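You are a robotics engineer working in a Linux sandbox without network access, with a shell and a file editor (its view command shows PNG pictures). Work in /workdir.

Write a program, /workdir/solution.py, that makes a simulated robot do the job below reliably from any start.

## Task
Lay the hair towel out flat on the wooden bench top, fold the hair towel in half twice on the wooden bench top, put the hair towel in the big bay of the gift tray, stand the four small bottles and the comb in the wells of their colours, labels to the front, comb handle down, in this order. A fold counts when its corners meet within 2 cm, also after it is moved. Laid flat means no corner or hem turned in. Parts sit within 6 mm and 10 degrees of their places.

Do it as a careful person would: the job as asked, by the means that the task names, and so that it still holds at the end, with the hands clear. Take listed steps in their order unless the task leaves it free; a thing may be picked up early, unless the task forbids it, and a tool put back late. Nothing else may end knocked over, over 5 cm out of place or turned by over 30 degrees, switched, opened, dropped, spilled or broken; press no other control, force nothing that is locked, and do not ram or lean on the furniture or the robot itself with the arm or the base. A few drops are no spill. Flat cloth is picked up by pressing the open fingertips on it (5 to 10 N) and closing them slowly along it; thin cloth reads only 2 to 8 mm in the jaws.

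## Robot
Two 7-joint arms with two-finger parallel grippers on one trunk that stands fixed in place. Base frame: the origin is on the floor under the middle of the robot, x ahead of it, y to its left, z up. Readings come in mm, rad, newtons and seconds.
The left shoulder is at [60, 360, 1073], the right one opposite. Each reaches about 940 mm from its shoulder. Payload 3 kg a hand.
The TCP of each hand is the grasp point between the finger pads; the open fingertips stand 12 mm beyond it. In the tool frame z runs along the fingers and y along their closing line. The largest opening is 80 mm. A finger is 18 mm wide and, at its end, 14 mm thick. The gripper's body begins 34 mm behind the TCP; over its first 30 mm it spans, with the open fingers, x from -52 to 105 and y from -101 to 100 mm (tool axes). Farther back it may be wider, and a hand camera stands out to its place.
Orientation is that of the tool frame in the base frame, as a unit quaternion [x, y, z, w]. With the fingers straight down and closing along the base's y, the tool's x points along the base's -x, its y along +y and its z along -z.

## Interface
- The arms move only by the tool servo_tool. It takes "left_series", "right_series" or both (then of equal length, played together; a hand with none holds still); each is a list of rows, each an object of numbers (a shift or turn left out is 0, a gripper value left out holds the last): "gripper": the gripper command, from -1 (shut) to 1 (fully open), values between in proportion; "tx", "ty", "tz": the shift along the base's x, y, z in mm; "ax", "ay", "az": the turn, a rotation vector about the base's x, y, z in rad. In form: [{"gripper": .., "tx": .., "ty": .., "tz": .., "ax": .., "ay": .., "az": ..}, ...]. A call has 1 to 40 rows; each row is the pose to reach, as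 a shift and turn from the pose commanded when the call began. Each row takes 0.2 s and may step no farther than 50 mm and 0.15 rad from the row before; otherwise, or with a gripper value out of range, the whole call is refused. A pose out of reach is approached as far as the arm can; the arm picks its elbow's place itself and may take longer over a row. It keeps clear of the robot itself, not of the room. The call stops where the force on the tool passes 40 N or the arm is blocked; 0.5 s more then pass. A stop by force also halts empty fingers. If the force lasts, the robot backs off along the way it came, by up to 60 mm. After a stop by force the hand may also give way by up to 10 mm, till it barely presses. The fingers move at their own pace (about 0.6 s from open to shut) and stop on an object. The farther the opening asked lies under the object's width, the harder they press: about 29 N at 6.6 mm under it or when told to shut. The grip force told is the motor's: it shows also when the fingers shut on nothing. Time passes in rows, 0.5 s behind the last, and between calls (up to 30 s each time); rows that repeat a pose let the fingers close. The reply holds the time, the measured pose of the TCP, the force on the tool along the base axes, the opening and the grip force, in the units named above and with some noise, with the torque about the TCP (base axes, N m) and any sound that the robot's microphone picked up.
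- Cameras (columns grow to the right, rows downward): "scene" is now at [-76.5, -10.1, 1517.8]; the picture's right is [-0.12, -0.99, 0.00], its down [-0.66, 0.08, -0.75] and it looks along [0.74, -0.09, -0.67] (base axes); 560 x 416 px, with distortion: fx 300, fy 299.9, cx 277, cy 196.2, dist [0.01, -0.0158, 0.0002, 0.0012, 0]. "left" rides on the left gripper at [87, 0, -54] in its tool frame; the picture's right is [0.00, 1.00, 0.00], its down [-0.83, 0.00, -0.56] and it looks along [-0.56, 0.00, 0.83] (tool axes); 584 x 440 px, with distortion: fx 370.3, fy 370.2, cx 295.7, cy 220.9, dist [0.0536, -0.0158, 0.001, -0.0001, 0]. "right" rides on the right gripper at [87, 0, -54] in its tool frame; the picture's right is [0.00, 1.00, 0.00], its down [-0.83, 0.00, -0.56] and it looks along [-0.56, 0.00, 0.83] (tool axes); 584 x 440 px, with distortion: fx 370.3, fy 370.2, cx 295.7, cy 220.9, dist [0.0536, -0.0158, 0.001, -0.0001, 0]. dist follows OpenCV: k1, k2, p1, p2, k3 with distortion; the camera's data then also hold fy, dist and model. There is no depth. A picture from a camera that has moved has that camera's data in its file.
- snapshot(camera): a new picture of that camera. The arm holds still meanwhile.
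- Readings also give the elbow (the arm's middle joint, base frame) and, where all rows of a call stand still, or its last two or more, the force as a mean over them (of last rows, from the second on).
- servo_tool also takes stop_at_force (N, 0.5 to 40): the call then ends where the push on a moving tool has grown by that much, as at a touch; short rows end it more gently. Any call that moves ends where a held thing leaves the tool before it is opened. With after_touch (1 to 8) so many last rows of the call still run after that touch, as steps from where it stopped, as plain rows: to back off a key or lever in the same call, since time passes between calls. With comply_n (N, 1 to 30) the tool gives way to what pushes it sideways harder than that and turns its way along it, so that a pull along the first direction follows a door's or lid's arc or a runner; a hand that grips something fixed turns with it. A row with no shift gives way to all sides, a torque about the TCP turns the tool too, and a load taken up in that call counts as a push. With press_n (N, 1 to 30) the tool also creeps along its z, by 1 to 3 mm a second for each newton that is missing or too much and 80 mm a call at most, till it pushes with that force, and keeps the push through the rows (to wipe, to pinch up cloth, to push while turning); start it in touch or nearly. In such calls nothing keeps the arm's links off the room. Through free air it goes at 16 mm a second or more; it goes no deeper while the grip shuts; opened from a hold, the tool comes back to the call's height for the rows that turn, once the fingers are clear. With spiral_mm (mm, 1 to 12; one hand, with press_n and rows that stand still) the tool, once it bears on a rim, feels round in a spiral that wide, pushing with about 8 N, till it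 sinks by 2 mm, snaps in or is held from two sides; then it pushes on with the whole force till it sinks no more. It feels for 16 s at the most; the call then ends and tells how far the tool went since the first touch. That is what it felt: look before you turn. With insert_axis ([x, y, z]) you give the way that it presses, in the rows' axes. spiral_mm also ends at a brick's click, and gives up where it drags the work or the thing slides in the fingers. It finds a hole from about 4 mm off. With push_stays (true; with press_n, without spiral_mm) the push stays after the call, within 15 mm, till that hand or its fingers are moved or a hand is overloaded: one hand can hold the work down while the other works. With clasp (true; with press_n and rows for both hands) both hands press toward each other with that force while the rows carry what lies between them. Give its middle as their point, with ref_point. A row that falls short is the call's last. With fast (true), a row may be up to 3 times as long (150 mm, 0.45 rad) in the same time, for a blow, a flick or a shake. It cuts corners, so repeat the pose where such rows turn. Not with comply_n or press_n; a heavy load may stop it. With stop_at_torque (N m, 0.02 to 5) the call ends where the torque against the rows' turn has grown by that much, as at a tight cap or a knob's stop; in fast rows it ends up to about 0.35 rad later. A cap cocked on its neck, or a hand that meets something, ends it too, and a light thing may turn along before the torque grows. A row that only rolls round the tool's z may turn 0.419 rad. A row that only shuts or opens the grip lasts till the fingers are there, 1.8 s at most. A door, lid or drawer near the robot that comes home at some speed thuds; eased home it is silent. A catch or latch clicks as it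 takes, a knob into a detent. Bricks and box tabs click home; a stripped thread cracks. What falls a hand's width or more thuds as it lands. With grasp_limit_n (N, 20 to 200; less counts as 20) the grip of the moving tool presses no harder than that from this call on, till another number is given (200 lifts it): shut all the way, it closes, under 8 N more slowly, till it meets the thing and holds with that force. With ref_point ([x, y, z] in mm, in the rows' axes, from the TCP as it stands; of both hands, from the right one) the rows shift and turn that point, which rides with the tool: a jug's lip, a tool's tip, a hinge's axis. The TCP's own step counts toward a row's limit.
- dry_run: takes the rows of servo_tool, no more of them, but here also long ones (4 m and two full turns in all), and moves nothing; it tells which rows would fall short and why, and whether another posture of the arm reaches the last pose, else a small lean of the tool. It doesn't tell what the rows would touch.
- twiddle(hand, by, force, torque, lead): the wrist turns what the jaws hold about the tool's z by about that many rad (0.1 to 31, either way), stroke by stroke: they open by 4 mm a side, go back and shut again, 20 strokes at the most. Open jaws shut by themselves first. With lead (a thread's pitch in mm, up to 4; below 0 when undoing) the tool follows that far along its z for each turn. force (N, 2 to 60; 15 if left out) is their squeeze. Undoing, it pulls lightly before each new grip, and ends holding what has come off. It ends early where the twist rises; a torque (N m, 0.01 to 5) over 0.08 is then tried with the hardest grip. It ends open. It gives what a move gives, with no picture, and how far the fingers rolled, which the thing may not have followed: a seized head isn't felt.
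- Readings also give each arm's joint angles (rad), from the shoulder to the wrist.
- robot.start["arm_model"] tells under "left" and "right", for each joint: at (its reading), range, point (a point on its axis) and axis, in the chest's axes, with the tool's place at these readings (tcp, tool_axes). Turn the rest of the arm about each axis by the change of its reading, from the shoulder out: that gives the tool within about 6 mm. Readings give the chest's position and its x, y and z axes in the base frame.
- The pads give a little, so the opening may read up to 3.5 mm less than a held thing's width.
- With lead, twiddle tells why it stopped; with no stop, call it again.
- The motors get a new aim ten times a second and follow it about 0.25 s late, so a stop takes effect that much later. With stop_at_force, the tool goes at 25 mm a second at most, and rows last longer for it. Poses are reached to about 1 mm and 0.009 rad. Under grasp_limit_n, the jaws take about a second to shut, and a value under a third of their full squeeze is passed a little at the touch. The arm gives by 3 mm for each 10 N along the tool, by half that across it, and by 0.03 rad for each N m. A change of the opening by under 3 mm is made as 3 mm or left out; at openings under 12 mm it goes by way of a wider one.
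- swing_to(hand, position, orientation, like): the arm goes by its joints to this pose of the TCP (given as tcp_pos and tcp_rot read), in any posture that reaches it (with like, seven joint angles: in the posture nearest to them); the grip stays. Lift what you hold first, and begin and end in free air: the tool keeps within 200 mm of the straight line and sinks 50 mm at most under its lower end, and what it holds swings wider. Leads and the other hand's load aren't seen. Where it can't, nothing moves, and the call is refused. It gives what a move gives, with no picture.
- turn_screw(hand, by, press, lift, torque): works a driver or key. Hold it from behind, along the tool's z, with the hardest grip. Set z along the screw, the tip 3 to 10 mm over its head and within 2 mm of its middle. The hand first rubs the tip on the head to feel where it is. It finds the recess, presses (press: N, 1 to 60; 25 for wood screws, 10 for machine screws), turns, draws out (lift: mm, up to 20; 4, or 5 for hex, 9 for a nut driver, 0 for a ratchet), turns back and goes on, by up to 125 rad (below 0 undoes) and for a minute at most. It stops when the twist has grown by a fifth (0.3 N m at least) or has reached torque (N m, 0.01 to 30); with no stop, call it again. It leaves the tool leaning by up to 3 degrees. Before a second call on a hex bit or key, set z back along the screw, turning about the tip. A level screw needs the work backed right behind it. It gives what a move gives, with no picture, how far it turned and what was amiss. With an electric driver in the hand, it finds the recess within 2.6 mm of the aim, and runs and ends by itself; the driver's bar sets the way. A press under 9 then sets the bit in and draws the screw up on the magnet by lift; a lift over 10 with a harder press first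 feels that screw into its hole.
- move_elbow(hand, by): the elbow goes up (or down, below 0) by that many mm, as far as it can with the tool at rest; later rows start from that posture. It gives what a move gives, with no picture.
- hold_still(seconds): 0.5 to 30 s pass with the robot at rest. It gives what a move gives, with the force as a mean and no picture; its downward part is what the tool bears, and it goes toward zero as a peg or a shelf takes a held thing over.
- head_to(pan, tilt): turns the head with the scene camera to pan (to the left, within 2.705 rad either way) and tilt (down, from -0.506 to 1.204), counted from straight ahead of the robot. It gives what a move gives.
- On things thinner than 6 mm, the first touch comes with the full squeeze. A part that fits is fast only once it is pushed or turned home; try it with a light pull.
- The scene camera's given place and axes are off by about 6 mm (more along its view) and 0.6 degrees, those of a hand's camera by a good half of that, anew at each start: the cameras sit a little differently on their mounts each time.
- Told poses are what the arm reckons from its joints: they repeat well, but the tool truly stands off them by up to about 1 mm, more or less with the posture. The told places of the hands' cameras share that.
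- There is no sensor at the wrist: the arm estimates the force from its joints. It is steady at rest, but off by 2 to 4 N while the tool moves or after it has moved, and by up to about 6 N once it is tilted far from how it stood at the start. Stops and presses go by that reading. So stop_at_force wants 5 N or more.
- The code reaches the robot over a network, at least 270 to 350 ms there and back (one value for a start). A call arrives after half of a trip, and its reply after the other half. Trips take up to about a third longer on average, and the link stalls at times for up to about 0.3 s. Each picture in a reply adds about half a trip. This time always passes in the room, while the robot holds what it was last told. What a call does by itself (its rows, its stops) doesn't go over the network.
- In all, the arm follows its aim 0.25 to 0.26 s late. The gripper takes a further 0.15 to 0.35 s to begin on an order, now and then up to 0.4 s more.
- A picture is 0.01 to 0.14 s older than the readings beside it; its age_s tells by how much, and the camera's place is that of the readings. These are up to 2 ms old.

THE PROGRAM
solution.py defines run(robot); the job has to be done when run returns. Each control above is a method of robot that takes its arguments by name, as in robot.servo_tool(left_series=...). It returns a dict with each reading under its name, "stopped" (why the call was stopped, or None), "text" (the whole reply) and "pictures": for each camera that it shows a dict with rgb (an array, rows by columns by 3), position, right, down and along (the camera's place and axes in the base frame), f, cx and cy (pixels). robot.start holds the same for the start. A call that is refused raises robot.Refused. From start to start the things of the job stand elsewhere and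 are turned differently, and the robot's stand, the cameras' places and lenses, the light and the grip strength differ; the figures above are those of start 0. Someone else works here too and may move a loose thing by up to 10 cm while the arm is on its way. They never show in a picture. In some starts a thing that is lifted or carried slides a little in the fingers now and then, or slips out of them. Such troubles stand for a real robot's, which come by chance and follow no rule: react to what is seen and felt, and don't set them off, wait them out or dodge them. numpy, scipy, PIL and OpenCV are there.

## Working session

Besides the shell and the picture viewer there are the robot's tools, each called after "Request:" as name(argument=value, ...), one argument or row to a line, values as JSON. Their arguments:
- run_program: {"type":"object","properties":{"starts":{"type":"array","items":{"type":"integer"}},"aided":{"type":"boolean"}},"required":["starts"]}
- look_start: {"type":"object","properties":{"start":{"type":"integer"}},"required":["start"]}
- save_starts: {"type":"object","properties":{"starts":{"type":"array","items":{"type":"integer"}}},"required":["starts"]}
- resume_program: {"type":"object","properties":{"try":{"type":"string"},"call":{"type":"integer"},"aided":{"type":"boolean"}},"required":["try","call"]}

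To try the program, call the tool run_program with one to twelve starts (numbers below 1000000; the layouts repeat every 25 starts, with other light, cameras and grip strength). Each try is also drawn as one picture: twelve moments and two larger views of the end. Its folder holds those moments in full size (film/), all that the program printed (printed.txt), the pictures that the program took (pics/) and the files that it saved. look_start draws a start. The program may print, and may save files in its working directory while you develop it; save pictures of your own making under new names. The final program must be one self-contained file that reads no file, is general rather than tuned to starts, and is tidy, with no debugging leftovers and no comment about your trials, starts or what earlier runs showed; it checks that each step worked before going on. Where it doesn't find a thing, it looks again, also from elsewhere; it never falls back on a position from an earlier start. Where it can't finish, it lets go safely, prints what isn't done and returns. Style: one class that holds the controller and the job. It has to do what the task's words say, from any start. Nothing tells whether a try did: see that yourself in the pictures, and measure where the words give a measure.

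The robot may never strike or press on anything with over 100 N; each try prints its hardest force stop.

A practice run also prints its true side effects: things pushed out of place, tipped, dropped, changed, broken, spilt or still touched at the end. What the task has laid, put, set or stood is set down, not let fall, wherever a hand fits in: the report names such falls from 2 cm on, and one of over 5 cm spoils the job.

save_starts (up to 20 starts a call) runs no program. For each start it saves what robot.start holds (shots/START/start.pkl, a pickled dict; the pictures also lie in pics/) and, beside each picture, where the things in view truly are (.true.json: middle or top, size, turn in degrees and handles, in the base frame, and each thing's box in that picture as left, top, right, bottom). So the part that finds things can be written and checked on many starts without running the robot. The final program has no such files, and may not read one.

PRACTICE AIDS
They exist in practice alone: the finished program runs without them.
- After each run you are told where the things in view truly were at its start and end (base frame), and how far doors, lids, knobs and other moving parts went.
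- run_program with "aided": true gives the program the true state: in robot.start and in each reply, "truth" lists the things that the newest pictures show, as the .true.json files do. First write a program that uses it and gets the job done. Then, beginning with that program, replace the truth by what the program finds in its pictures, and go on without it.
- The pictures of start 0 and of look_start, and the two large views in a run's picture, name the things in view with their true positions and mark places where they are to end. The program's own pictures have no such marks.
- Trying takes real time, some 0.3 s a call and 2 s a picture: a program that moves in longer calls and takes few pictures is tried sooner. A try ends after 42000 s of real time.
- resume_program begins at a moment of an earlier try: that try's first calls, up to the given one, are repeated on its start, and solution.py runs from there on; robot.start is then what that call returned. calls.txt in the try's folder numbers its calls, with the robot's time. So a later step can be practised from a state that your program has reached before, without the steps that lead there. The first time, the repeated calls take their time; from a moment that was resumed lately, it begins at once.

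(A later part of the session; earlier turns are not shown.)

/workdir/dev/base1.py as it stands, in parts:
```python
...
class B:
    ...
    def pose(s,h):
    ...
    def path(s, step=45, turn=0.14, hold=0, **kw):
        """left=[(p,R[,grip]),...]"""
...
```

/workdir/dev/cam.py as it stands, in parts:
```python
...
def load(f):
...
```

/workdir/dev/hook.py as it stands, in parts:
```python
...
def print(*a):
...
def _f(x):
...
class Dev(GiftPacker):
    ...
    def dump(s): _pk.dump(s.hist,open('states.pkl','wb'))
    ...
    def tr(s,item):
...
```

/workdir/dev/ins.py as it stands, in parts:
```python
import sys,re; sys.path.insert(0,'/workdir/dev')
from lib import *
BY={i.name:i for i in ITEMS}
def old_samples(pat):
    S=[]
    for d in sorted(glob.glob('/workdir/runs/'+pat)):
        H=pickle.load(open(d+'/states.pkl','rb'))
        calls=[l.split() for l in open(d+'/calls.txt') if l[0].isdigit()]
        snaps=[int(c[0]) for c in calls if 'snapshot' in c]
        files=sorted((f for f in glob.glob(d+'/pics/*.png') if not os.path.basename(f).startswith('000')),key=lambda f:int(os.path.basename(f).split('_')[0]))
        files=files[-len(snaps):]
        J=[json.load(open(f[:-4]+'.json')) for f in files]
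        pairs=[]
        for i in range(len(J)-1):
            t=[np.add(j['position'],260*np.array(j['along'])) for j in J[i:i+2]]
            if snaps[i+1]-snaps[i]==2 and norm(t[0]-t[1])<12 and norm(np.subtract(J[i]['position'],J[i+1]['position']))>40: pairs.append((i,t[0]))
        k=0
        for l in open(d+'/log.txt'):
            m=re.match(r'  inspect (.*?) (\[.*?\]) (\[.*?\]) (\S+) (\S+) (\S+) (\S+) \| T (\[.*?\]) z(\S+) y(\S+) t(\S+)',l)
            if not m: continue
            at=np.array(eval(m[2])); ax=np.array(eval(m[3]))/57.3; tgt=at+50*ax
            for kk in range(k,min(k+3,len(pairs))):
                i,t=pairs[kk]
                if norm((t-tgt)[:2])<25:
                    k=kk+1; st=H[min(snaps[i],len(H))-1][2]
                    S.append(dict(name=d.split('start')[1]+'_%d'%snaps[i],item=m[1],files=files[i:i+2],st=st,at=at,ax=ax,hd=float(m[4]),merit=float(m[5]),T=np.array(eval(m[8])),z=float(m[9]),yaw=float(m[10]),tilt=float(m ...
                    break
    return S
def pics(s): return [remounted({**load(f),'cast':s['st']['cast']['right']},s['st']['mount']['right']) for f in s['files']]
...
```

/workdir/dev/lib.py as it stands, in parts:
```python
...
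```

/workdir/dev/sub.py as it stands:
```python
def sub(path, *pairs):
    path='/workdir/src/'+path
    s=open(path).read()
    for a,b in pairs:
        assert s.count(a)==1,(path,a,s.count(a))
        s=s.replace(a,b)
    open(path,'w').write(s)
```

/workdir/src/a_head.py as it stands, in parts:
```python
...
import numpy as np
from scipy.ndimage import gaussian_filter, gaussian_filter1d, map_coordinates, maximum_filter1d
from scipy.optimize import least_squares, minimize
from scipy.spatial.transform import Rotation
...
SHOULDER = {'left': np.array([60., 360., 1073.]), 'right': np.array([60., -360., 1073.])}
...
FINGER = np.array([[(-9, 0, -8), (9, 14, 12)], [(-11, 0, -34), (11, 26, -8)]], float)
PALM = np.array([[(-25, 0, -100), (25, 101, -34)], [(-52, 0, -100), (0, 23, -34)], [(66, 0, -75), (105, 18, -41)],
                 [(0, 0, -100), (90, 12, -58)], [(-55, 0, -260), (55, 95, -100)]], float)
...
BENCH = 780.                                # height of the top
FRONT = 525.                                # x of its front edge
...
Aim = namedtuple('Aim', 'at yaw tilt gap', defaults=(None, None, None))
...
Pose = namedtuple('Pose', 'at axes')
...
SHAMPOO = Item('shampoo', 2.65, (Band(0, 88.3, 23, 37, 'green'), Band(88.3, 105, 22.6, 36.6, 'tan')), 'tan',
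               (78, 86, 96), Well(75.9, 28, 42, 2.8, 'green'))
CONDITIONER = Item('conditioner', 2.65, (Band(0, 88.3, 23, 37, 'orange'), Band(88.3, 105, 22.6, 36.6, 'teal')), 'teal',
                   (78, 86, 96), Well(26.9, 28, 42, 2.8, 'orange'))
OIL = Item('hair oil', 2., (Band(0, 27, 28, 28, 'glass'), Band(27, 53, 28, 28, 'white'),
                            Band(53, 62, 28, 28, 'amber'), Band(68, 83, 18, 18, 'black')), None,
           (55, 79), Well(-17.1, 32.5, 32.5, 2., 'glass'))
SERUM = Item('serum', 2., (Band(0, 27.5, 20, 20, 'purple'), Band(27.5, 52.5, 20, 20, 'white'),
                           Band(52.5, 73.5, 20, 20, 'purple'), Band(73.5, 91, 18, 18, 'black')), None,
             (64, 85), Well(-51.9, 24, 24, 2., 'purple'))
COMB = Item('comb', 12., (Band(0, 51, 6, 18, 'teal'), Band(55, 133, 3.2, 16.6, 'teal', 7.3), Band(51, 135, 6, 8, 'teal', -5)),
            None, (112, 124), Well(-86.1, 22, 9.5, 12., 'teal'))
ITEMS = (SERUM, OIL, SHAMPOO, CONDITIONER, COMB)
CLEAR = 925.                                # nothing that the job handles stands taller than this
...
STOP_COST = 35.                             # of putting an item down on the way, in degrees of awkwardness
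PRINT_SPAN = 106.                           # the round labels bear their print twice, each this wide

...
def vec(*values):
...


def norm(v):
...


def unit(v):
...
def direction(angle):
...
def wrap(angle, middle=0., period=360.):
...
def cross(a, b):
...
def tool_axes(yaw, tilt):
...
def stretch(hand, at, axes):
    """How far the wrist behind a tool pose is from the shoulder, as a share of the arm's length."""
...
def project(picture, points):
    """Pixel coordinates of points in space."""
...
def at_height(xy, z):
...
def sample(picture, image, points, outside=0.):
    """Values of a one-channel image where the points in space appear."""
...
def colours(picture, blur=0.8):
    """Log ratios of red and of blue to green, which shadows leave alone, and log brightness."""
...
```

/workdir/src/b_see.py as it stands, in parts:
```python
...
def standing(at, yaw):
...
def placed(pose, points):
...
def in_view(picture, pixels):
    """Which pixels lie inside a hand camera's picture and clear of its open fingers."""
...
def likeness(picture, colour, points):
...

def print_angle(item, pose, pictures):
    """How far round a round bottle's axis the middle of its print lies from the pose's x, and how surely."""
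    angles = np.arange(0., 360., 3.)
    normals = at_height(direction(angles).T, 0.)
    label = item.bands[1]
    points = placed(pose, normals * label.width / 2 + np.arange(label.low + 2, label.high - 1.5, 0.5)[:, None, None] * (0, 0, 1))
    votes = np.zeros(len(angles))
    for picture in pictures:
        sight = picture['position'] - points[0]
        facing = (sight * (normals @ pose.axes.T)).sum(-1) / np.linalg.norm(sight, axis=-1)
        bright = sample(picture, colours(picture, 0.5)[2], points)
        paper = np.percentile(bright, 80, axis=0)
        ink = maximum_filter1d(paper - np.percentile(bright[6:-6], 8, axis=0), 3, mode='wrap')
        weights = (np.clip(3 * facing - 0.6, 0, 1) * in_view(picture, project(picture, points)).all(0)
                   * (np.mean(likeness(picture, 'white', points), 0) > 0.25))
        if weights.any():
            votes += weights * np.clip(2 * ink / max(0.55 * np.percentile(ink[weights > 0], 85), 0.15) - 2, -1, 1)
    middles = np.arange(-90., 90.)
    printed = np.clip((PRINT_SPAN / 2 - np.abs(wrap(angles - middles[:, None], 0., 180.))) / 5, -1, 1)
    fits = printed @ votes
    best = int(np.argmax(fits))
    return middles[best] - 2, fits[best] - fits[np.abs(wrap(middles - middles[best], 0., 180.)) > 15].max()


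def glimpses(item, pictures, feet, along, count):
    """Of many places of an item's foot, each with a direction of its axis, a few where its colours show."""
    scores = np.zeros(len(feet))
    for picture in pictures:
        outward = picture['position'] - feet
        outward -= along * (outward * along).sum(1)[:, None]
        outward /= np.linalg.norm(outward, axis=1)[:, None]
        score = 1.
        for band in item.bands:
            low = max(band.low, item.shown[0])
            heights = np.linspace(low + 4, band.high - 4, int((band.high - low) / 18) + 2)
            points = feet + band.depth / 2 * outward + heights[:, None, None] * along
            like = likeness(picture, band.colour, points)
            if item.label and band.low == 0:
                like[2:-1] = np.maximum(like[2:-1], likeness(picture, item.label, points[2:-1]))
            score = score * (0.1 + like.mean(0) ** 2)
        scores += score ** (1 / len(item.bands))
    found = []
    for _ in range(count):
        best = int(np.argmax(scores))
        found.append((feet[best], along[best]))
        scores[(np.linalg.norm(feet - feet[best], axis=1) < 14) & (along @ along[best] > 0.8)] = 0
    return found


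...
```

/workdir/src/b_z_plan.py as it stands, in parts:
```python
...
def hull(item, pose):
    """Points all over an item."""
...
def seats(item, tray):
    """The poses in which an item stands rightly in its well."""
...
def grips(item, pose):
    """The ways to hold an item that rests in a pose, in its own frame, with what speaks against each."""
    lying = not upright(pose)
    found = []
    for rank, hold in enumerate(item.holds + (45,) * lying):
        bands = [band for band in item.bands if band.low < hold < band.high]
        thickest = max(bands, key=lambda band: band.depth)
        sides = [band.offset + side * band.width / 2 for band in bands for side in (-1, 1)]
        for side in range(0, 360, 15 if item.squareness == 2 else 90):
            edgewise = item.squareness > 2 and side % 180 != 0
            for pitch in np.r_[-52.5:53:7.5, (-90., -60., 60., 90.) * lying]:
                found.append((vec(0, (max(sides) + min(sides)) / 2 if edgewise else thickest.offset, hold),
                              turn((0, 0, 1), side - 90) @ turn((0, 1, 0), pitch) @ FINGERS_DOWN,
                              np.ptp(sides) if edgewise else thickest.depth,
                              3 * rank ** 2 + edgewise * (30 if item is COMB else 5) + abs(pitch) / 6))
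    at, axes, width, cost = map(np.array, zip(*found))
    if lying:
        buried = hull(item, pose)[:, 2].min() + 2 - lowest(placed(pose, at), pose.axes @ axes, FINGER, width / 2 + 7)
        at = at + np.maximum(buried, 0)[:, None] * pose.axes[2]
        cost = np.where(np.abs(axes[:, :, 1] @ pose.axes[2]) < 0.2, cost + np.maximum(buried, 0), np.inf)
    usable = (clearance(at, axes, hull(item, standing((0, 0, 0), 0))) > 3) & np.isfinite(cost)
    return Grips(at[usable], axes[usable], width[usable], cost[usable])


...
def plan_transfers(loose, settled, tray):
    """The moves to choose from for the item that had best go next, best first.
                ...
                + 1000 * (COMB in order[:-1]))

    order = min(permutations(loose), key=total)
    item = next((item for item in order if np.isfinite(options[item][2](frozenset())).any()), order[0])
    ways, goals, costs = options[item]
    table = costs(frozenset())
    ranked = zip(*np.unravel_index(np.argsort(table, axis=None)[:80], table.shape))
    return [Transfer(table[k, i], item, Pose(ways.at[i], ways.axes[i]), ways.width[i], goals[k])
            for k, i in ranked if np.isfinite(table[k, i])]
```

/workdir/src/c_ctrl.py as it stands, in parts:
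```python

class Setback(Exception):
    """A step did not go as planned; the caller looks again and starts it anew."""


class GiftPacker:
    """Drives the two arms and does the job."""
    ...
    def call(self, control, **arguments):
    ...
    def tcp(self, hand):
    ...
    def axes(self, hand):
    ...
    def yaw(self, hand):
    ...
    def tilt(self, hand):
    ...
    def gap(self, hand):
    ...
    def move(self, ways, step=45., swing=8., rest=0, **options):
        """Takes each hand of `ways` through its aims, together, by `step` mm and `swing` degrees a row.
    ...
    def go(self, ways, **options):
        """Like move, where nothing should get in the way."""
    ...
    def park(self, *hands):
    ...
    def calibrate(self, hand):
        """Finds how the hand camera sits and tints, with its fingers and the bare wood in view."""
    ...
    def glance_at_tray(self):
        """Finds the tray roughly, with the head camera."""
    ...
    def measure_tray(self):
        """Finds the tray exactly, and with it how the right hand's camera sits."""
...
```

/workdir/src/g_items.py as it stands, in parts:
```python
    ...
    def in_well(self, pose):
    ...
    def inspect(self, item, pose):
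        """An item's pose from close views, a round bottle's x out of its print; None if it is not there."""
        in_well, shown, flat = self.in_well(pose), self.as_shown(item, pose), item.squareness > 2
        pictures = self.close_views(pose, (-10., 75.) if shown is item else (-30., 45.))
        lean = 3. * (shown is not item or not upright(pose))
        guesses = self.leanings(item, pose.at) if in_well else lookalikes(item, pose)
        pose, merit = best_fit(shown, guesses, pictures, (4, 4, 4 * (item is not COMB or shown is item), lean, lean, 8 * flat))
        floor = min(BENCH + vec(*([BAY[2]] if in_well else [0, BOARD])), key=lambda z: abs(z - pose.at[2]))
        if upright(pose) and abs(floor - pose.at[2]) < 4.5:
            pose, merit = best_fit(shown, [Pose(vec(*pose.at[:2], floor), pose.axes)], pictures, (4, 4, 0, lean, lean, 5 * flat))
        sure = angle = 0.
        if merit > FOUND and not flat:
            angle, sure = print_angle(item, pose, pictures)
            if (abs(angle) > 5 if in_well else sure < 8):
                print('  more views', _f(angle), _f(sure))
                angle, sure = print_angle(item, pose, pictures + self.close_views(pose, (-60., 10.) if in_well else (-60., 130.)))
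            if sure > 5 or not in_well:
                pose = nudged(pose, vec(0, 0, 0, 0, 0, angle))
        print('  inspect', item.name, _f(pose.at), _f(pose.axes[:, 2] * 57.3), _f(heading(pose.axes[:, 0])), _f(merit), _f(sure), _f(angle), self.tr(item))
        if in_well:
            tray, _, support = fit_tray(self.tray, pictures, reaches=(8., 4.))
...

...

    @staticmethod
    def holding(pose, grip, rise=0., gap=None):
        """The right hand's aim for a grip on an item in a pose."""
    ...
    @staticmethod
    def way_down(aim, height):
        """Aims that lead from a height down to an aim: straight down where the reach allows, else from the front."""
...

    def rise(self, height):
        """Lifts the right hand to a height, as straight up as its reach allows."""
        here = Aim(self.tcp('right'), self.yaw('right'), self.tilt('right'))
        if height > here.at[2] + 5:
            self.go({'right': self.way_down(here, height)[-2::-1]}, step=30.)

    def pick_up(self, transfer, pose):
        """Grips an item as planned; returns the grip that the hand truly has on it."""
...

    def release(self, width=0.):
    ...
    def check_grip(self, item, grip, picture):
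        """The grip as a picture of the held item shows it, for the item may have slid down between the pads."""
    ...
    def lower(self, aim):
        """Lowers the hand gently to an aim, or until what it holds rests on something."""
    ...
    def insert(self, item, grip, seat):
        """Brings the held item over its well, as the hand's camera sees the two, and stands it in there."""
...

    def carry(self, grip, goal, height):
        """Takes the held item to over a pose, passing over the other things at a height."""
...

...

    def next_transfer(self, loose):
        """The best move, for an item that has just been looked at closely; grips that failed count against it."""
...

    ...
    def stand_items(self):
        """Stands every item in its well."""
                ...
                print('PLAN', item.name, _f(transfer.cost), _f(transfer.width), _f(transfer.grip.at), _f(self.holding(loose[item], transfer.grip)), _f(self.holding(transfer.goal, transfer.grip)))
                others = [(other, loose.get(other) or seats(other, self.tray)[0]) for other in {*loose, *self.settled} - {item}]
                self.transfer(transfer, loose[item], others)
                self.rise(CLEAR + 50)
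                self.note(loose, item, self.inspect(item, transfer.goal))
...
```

View /tmp/m.png

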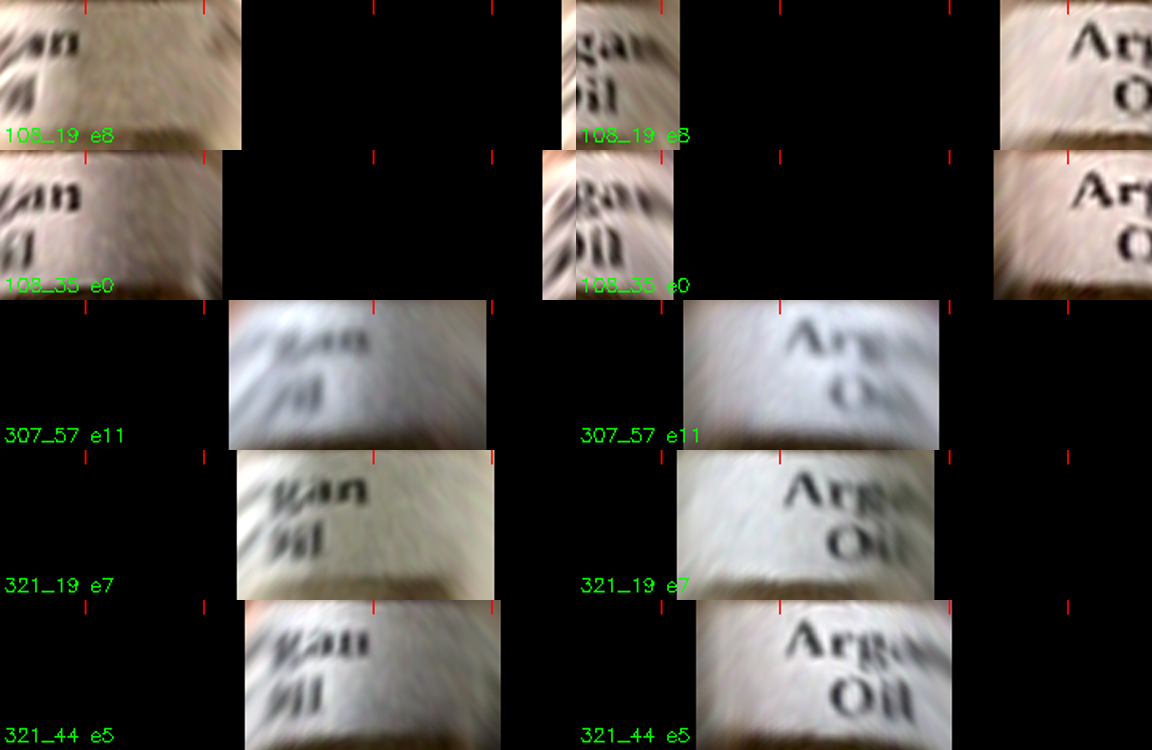

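```bash
cd /workdir && cat > /tmp/a.py <<'E'
import sys; sys.path.insert(0,'/workdir/dev')
from ins import *
from scipy.ndimage import black_tophat, uniform_filter1d
S=pickle.load(open('/tmp/round.pk','rb'))
def prof(item,pose,pictures,size):
    angles = np.arange(0., 360., 2.)
    normals = at_height(direction(angles).T, 0.)
    label = item.bands[1]
    points = placed(pose, normals * label.width / 2 + np.arange(label.low + 1, label.high - .5, 0.5)[:, None, None] * (0, 0, 1))
    out=[]
    for picture in pictures:
        sight = picture['position'] - points[0]
        facing = (sight * (normals @ pose.axes.T)).sum(-1) / np.linalg.norm(sight, axis=-1)
        bright = sample(picture, colours(picture, 0.5)[2], points)
        ink=black_tophat(bright,size,mode='nearest')[6:-6].max(0)
        weights = (np.clip(3 * facing - 0.6, 0, 1) * in_view(picture, project(picture, points)).all(0)
                   * (np.mean(likeness(picture, 'white', points), 0) > 0.25))
        out.append((ink,weights))
    return angles,out
def est(angles,out,thr,span,mf):
    votes=np.zeros(len(angles))
    for ink,w in out:
        ink=maximum_filter1d(ink,mf,mode='wrap')
        if w.any(): votes+=w*np.clip(1.5*(ink/max(thr*np.percentile(ink[w>0],85),0.06)-1),-1,1)
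    middles = np.arange(-90., 90.)
    fits = np.clip((span / 2 - np.abs(wrap(angles - middles[:, None], 0., 180.))) / 8, -1, 1) @ votes
    best = middles[np.argmax(fits)]
    d=wrap(middles-best,0,180)
    return best+np.average(d,weights=np.exp((fits-fits.max())/2)), (fits.max() - fits[np.abs(d) > 15].max())/1.5
D=[]
for s in S:
    P=pics(s); item=BY[s['item']]; base=Rotation.from_rotvec(np.cross((0,0,1),unit(s['ax']))).as_matrix(); pose=Pose(s['at'],base)
    D.append((s,print_angle(item,pose,P),{z:prof(item,pose,P,z) for z in ((15,1),(19,1),(11,11))}))
def rep(tag,E):
    E=np.array(E); o=np.array([s['item']=='hair oil' for s,_,_ in D])
    print(tag,' '.join('%s mean %.1f sd %.1f min %.0f max %.0f |'%(n,E[m].mean(),E[m].std(),E[m].min(),E[m].max()) for n,m in(('oil',o),('serum',~o))))
print(len(D)); rep('old',[wrap(a[0]-s['yaw'],0,180) for s,a,_ in D])
for z in ((15,1),(19,1),(11,11)):
  for thr in (.3,.4,.5):
    for span,mf in ((100,1),(104,3)):
        rep('%s %.1f %d'%(z,thr,span),[wrap(est(*p[z],thr,span,mf)[0]-s['yaw'],0,180) for s,_,p in D])
E
python3 /tmp/a.py
```

```text
105
old oil mean 0.5 sd 2.4 min -3 max 11 | serum mean 0.3 sd 1.7 min -3 max 8 |
(15, 1) 0.3 100 oil mean 0.5 sd 1.6 min -6 max 4 | serum mean 0.1 sd 1.3 min -3 max 5 |
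(15, 1) 0.3 104 oil mean 0.7 sd 1.4 min -6 max 5 | serum mean 0.3 sd 1.3 min -3 max 5 |
(15, 1) 0.4 100 oil mean 0.8 sd 1.3 min -4 max 4 | serum mean 0.7 sd 1.5 min -3 max 7 |
(15, 1) 0.4 104 oil mean 1.2 sd 1.2 min -4 max 4 | serum mean 0.9 sd 1.4 min -3 max 6 |
(15, 1) 0.5 100 oil mean 1.1 sd 1.1 min -4 max 3 | serum mean 1.3 sd 1.8 min -2 max 9 |
(15, 1) 0.5 104 oil mean 1.7 sd 1.0 min -3 max 3 | serum mean 1.6 sd 1.6 min -3 max 8 |
(19, 1) 0.3 100 oil mean 1.4 sd 5.9 min -10 max 33 | serum mean 0.7 sd 2.3 min -3 max 10 |
(19, 1) 0.3 104 oil mean 2.0 sd 6.8 min -8 max 38 | serum mean 0.8 sd 2.2 min -3 max 10 |
(19, 1) 0.4 100 oil mean 1.8 sd 5.6 min -7 max 31 | serum mean 0.9 sd 2.0 min -3 max 10 |
(19, 1) 0.4 104 oil mean 2.0 sd 4.9 min -5 max 36 | serum mean 1.1 sd 1.7 min -3 max 8 |
(19, 1) 0.5 100 oil mean 1.9 sd 5.5 min -5 max 41 | serum mean 1.6 sd 2.2 min -2 max 11 |
(19, 1) 0.5 104 oil mean 2.5 sd 5.8 min -4 max 44 | serum mean 1.8 sd 1.9 min -2 max 10 |
(11, 11) 0.3 100 oil mean 0.5 sd 1.4 min -3 max 4 | serum mean 0.2 sd 1.2 min -3 max 4 |
(11, 11) 0.3 104 oil mean 0.8 sd 1.1 min -3 max 4 | serum mean 0.4 sd 1.2 min -3 max 4 |
(11, 11) 0.4 100 oil mean 0.7 sd 1.2 min -3 max 4 | serum mean 0.8 sd 1.4 min -3 max 5 |
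(11, 11) 0.4 104 oil mean 1.2 sd 1.0 min -3 max 4 | serum mean 1.1 sd 1.4 min -3 max 5 |
(11, 11) 0.5 100 oil mean 1.0 sd 1.0 min -3 max 3 | serum mean 1.6 sd 1.8 min -2 max 7 |
(11, 11) 0.5 104 oil mean 1.7 sd 0.9 min -2 max 3 | serum mean 1.8 sd 1.7 min -2 max 7 |
```

```bash
cd /workdir && cat >> /tmp/a.py <<'E'
print('-----')
R=[(est(*p[(11,11)],.33,104,3),s) for s,_,p in D]
print(sorted([(round(r[1],1),round(wrap(r[0]-s['yaw'],0,180),1),s['name']) for r,s in R])[:14])
print([(round(r[1],1),round(wrap(r[0]-s['yaw'],0,180),1),s['name']) for r,s in R if abs(wrap(r[0]-s['yaw'],0,180))>2.5])
L=[s for s in old_samples('04[35]*') if s['item'] in('serum','hair oil') and s['ax'][2]<.5 and s['merit']>.25]
for s in L:
    P=pics(s); ax=unit(s['ax']); base=Rotation.from_rotvec(unit(np.cross((0,0,1),ax))*np.arccos(ax[2])).as_matrix(); pose=Pose(s['at'],base); item=BY[s['item']]
    print(s['name'],print_angle(item,pose,P),est(*prof(item,pose,P,(11,11)),.33,104,3))
E
python3 /tmp/a.py | sed -n '/-----/,$p'
python3 - <<'E'
import sys; sys.path.insert(0,'/workdir/dev')
from sub import sub
s=open('/workdir/src/b_see.py').read()
a=s.index('def print_angle'); b=s.index('def glimpses')
s=s[:a]+'''def print_angle(item, pose, pictures):
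    """How far round a round bottle's axis the middle of its print lies from the pose's x, and how surely."""
    angles = np.arange(0., 360., 2.)
    normals = at_height(direction(angles).T, 0.)
    label = item.bands[1]
    heights = np.arange(label.low + 1, label.high - 0.5, 0.5)[:, None, None]
    points = placed(pose, normals * label.width / 2 + heights * (0, 0, 1))
    votes = np.zeros(len(angles))
    for picture in pictures:
        sight = picture['position'] - points[0]
        facing = (sight * (normals @ pose.axes.T)).sum(-1) / np.linalg.norm(sight, axis=-1)
        strokes = black_tophat(sample(picture, colours(picture, 0.5)[2], points), (11, 11), mode='nearest')
        ink = maximum_filter1d(strokes[6:-6].max(0), 3, mode='wrap')
        weights = (np.clip(3 * facing - 0.6, 0, 1) * in_view(picture, project(picture, points)).all(0)
                   * (likeness(picture, 'white', points).mean(0) > 0.25))
        if weights.any():
            votes += weights * np.clip(1.5 * (ink / max(np.percentile(ink[weights > 0], 85) / 3, 0.06) - 1), -1, 1)
    middles = np.arange(-90., 90.)
    fits = np.clip((PRINT_SPAN / 2 - np.abs(wrap(angles - middles[:, None], 0., 180.))) / 8, -1, 1) @ votes
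    best = middles[np.argmax(fits)]
    apart = wrap(middles - best, 0., 180.)
    return best + np.average(apart, weights=np.exp((fits - fits.max()) / 2)) - 0.7, fits.max() - fits[np.abs(apart) > 15].max()


'''+s[b:]
open('/workdir/src/b_see.py','w').write(s)
sub('a_head.py',("PRINT_SPAN = 106.","PRINT_SPAN = 104."),("from scipy.ndimage import gaussian_filter,","from scipy.ndimage import black_tophat, gaussian_filter,"))
sub('g_items.py',("else sure < 8)","else sure < 9)"),("if sure > 5 or","if sure > 6 or"))
E
```

```text
-----
[(np.float64(7.4), np.float64(0.0), '321_19'), (np.float64(7.7), np.float64(-0.3), '401_19'), (np.float64(7.9), np.float64(1.4), '108_19'), (np.float64(8.0), np.float64(2.4), '304_19'), (np.float64(8.1), np.float64(0.2), '304_49'), (np.float64(8.1), np.float64(2.9), '322_105'), (np.float64(8.2), np.float64(-0.8), '120_19'), (np.float64(8.2), np.float64(2.3), '304_25'), (np.float64(8.2), np.float64(3.9), '311_19'), (np.float64(8.3), np.float64(2.1), '322_109'), (np.float64(8.6), np.float64(-0.5), '120_19'), (np.float64(8.6), np.float64(1.2), '108_19'), (np.float64(8.9), np.float64(-0.7), '317_43'), (np.float64(8.9), np.float64(2.7), '322_36')]
[(np.float64(9.3), np.float64(3.3), '122_107'), (np.float64(8.2), np.float64(3.9), '311_19'), (np.float64(8.9), np.float64(2.7), '322_36'), (np.float64(8.1), np.float64(2.9), '322_105'), (np.float64(11.2), np.float64(2.6), '108_120'), (np.float64(12.8), np.float64(-2.8), '112_107'), (np.float64(10.2), np.float64(4.5), '122_94'), (np.float64(11.3), np.float64(2.7), '304_111'), (np.float64(13.0), np.float64(-3.4), '416_19')]
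122_19 (np.float64(-9.0), np.float64(19.92457508587779)) (np.float64(-10.365855026024299), np.float64(17.26936624511552))
322_19 (np.float64(-8.0), np.float64(20.510649828173342)) (np.float64(-9.691359585562623), np.float64(18.577558517758916))
122_19 (np.float64(-8.0), np.float64(19.236364009774626)) (np.float64(-10.30159834019748), np.float64(17.264386877445645))
122_23 (np.float64(-8.0), np.float64(19.845168214777424)) (np.float64(-10.60733830963786), np.float64(16.614081332460348))
```

```bash
cd /workdir && cat > /tmp/e.py <<'E'
import sys; sys.path.insert(0,'/workdir/dev')
from sub import sub
sub('a_head.py',("map_coordinates, maximum_filter1d","map_coordinates, maximum_filter, maximum_filter1d"),("least_squares, minimize","least_squares"))
sub('b_z_plan.py',
("""        cost = np.where(np.abs(axes[:, :, 1] @ pose.axes[2]) < 0.2, cost + np.maximum(buried, 0), np.inf)
""","""        slope = np.abs(axes[:, :, 1] @ pose.axes[2])
        cost = np.where(slope < 0.5, cost + np.maximum(buried, 0) + 40 * slope, np.inf)
"""),
('''

class Setback''','''

class Setback''') if 0 else ('''            for k, i in ranked if np.isfinite(table[k, i])]
''','''            for k, i in ranked if np.isfinite(table[k, i])]


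def drawn_in(aim):
    """An aim of the right hand, brought as much nearer to the shoulder as the reach needs."""
    places = aim.at + np.arange(0, 150, 5)[:, None] * vec(*unit((SHOULDER['right'] - aim.at)[:2]), 0)
    reached = stretch('right', places, tool_axes(aim.yaw, aim.tilt)) < 0.985
    return aim._replace(at=places[np.argmax(reached) if reached.any() else -1])


def way_down(aim, height):
    """Aims that lead from a height down to an aim: straight down where the reach allows, else from the front."""
    heights = np.linspace(max(height, aim.at[2]), aim.at[2], 5)[:-1]
    return [drawn_in(aim._replace(at=vec(*aim.at[:2], z))) for z in heights] + [aim]


def low_way(start, end, load, gap, obstacles):
    """Aims that lead from above one aim to above another, as low as the obstacles allow and off the bench's edge.

    The load is given by points in the tool frame, the obstacles by points in space.
    """
    def cells(points):
        return tuple(np.clip((points[:, :2] - (300, -1200)) / 4, 0, (199, 499)).astype(int).T)

    tops = np.full((200, 500), BENCH + 50)
    np.maximum.at(tops, cells(obstacles), obstacles[:, 2])
    tops = maximum_filter(tops, 9) + 12
    half = np.vstack([np.stack(np.meshgrid(*(np.linspace(low, high, int((high - low) / 20) + 2) for low, high in box.T)), -1).reshape(-1, 3)
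                      for box in (*PALM, *(FINGER + (0, gap / 2, 0)))])
    body = np.vstack([load, half, half * (1, -1, 1)])

    def lifted(aim):
        for _ in range(2):
            points = aim.at + body @ tool_axes(aim.yaw, aim.tilt).T
            aim = drawn_in(aim._replace(at=aim.at + (0, 0, max(0., (tops[cells(points)] - points[:, 2]).max()))))
        return aim

    def way_by(corner):
        corners = np.array([start.at, corner, end.at])
        run = np.r_[0, np.cumsum(np.linalg.norm(np.diff(corners, axis=0), axis=1))] + (0, 0.1, 0.2)
        count = int(max(run[-1] / 28, np.hypot(end.yaw - start.yaw, norm(end.tilt - start.tilt)) / 6.5)) + 2
        way = [lifted(Aim(vec(*(np.interp(part * run[-1], run, values) for values in corners.T[:2]), BENCH),
                          start.yaw + part * (end.yaw - start.yaw), start.tilt + part * (end.tilt - start.tilt)))
               for part in np.linspace(0, 1, count)]
        heights = maximum_filter1d([aim.at[2] for aim in way], 3)
        heights = np.minimum(np.maximum.accumulate(heights), np.maximum.accumulate(heights[::-1])[::-1])
        way = [drawn_in(aim._replace(at=vec(*aim.at[:2], z))) for aim, z in zip(way, heights)]
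        return way, run[-1] * np.mean([(aim.at[2] - BENCH) * (1 + 6 * np.exp((FRONT - aim.at[0]) / 80)) for aim in way])

    corners = [(start.at + end.at) / 2] + [start.at + vec(*(110 * direction(angle)), 0) for angle in (-40, 0, 40)]
    return min(map(way_by, corners), key=lambda found: found[1])[0]
'''))
s=open('/workdir/src/g_items.py').read()
a=s.index('    @staticmethod\n    def way_down'); b=s.index('    def pick_up')
s=s[:a]+'''    def here(self):
        return Aim(self.tcp('right'), self.yaw('right'), self.tilt('right'))

    def rise(self):
        """Lifts the right hand over all the things, as straight up as its reach allows."""
        self.go({'right': way_down(self.here(), CLEAR + 50)[-2::-1]}, step=30.)

'''+s[b:]
a=s.index('    def carry(self'); b=s.index('    def next_transfer')
s=s[:a]+'''    def carry(self, item, grip, goal, obstacles):
        """Takes the held item to over a pose; returns the grip, which it checks soon after setting out."""
        load = hull(item, Pose(-grip.at @ grip.axes, grip.axes.T))
        start, end = self.here(), self.holding(goal, grip, 60.)
        way = low_way(start, end, load, self.gap('right'), obstacles)
        way = way_down(start, way[0].at[2])[-3::-2] + way[1:-1] + way_down(end, way[-1].at[2])[::2]
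        print('  way', ' '.join('%d,%d,%d' % tuple(aim.at - (0, 0, grip.at[2])) for aim in way[1::2]))
        return way

    def set_down(self, way, grip, pose):
        self.go({'right': way}, step=35.)
        self.lower(self.holding(pose, grip, -1.))
        self.release()

    def transfer(self, transfer, pose, obstacles):
        """Takes an item from where it is to the goal; if that fails, it is put back."""
        item, goal = transfer.item, transfer.goal
        grip = self.pick_up(transfer, pose)
        try:
            way = self.way_to(item, grip, goal, obstacles)
            first = 1 + next((k for k, aim in enumerate(way[:-3]) if norm((aim.at - way[0].at)[:2]) > 70), 1)
            self.go({'right': way[:first]}, step=35., rest=1)
            seen = self.check_grip(item, grip, self.picture('right'))
            if norm(seen.at - grip.at) > 9 and len(self.failed[item]) < 4:
                grip = seen
                raise Setback(f'the {item.name} has slid in the fingers')
            if self.in_well(goal):
                self.go({'right': way[first:]}, step=35.)
                self.insert(item, grip, goal)
                self.release()
            else:
                self.set_down(way[first:], grip, goal)
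        except Setback:
            if self.gap('right') > 2:
                self.set_down(self.way_to(item, grip, pose, obstacles), grip, pose)
            raise

'''.replace('''def carry(self, item, grip, goal, obstacles):
        """Takes the held item to over a pose; returns the grip, which it checks soon after setting out."""''','''def way_to(self, item, grip, goal, obstacles):
        """The aims that take the held item to over a pose."""''')+s[b:]
s=s.replace('self.way_down(','way_down(').replace("self.rise(CLEAR + 50)","self.rise()")
s=s.replace('''                others = [(other, loose.get(other) or seats(other, self.tray)[0]) for other in {*loose, *self.settled} - {item}]
                self.transfer(transfer, loose[item], others)
''','''                others = [hull(other, loose.get(other) or seats(other, self.tray)[0]) for other in {*loose, *self.settled} - {item}]
                self.transfer(transfer, loose[item], np.vstack([self.tray.at, *others]))
''').replace("else sure < 9)","else sure < 8)")
open('/workdir/src/g_items.py','w').write(s)
sub('h_job.py',('''        here = Aim(self.tcp('right'), self.yaw('right'), self.tilt('right'))
        self.move({'right': self.way_down(here, CLEAR + 50)[-2::-1]}, step=30.)''','''        self.move({'right': way_down(self.here(), CLEAR + 50)[-2::-1]}, step=30.)'''))
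E
python3 /tmp/e.py; grep -n "minimize" src/*.py; cat > dev/b6.py <<'E'
class Dropper(Dev):
    """dev only: lets each of two items fall once, somewhere along its way"""
    armed=None
    def pick_up(s,t,p):
        g=Dev.pick_up(s,t,p)
        if t.item in s.todo: s.todo.remove(t.item); s.armed=int(s.rng.choice([3,4,5,6,7,8,10,13]))
        return g
    def play(s,rows,**o):
        if s.armed is not None:
            if s.armed<len(rows) or o:
                k=min(s.armed,len(rows)-1); s.armed=None; g=s.gap('right')+12
                rows=rows[:k+2]; rows=[r if i<max(k-2,0) else {'right':(r['right'][0],g)} for i,r in enumerate(rows)]
                Dev.play(s,rows); print('DROPPED at',_f(s.tcp('right')))
                s.call('servo_tool',right_series=[{'tz':30.},{'tz':50.,'gripper':-1.}]+[{'tz':50.}]*3)
                raise Setback('dropped for practice')
            s.armed-=len(rows)
        return Dev.play(s,rows,**o)
def run(robot):
    j=Dropper(robot); j.rng=np.random.default_rng(int(robot.start['pictures']['scene']['f']*1000))
    j.todo=[ITEMS[k] for k in j.rng.permutation(5)[:3]]
    for t in robot.start.get('truth',[]): j.seen[t['name']]=t
    j.glance_at_tray(); j.calibrate('right'); j.measure_tray()
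    try: j.stand_items()
    finally: j.dump()
    j.park('right'); print('END',[i.name for i in ITEMS if i not in j.settled],[j.tr(i) for i in ITEMS])
E
sh dev/mk.sh dev/b6.py; cat > /tmp/a.py <<'E'
import sys,time; sys.path.insert(0,'/workdir/dev')
from lib import *
tray=standing((705,-240,780),0)
loose={SERUM:standing((568,-515,788),0),COMB:standing((568,-456,788),180),SHAMPOO:standing((530,-600,780),173),CONDITIONER:standing((628,-495,788),165),OIL:standing((720,-520,780),20)}
settled=set()
while loose:
    t=plan_transfers(loose,settled,tray)[0]; pose=loose.pop(t.item); grip=t.grip
    obs=np.vstack([tray.at]+[hull(o,p) for o,p in loose.items()]+[hull(o,seats(o,tray)[0]) for o in settled])
    t0=time.time(); way=low_way(GiftPacker.holding(pose,grip),GiftPacker.holding(t.goal,grip,60.),hull(t.item, Pose(-grip.at @ grip.axes, grip.axes.T)),t.width,obs)
    print(t.item.name,'%.2fs'%(time.time()-t0),way[0].yaw,way[0].tilt,way[-1].yaw,way[-1].tilt,' '.join('%d,%d,%d'%tuple(a.at-(0,0,grip.at[2])) for a in way))
    settled.add(t.item)
print(len(plan_transfers({COMB:Pose(vec(660.5,-326.3,791.9),(lambda z:np.stack([(x:=unit(vec(*direction(-80.28),-(direction(-80.28)@z[:2])/z[2]))),np.cross(z,x),z],1))(unit(vec(26.4,48.1,16.6))))},set(ITEMS[:4]),standing((705,-140,780),0))))
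E
python3 /tmp/a.py
```

```text
hair oil 0.02s 35.0 [0. 0.] 15.0 [0. 0.] 720,-520,842 730,-496,842 740,-472,842 751,-448,842 761,-424,842 771,-400,842 782,-376,842 792,-352,842 802,-328,842 813,-304,842 823,-281,842 833,-257,842
shampoo 0.03s -7.000000000000014 [ 7.4 -0.9] -1.4210854715202004e-14 [ 7.5 -0. ] 530,-600,842 556,-600,842 583,-600,842 610,-600,842 637,-600,842 649,-577,842 660,-553,842 671,-529,842 682,-504,842 693,-480,842 703,-456,842 714,-431,842 725,-407,842 736,-383,842 747,-358,842 758,-334,842 768,-310,842 779,-285,842 790,-261,879 801,-237,879 812,-212,879 822,-188,858 833,-164,842
conditioner 0.02s 75.0 [ 9.7 36.2] 90.0 [-0.  37.5] 628,-495,842 649,-477,842 670,-459,842 691,-441,842 712,-423,842 726,-400,842 739,-376,842 753,-353,842 766,-330,842 779,-306,858 793,-283,879 806,-259,879 820,-236,901 833,-213,901
serum 0.03s -60.0 [0. 0.] 120.0 [0. 0.] 568,-515,842 581,-515,842 595,-515,842 609,-515,842 623,-515,842 637,-515,842 651,-515,842 664,-515,842 678,-514,842 686,-503,842 693,-492,842 701,-481,842 709,-469,842 717,-458,842 725,-447,842 732,-436,842 740,-425,842 748,-414,842 756,-403,842 763,-392,842 771,-380,842 779,-369,842 787,-358,842 794,-347,842 802,-336,842 810,-325,842 818,-314,842 826,-303,879 833,-291,879
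comb 0.02s -90.00000000000003 [0. 0.] 0.0 [0. 0.] 568,-451,842 586,-442,842 605,-433,842 623,-424,842 642,-415,842 661,-406,842 679,-397,842 698,-388,842 717,-379,842 735,-370,842 754,-361,842 772,-352,842 791,-343,842 810,-335,842 828,-326,842
4
```

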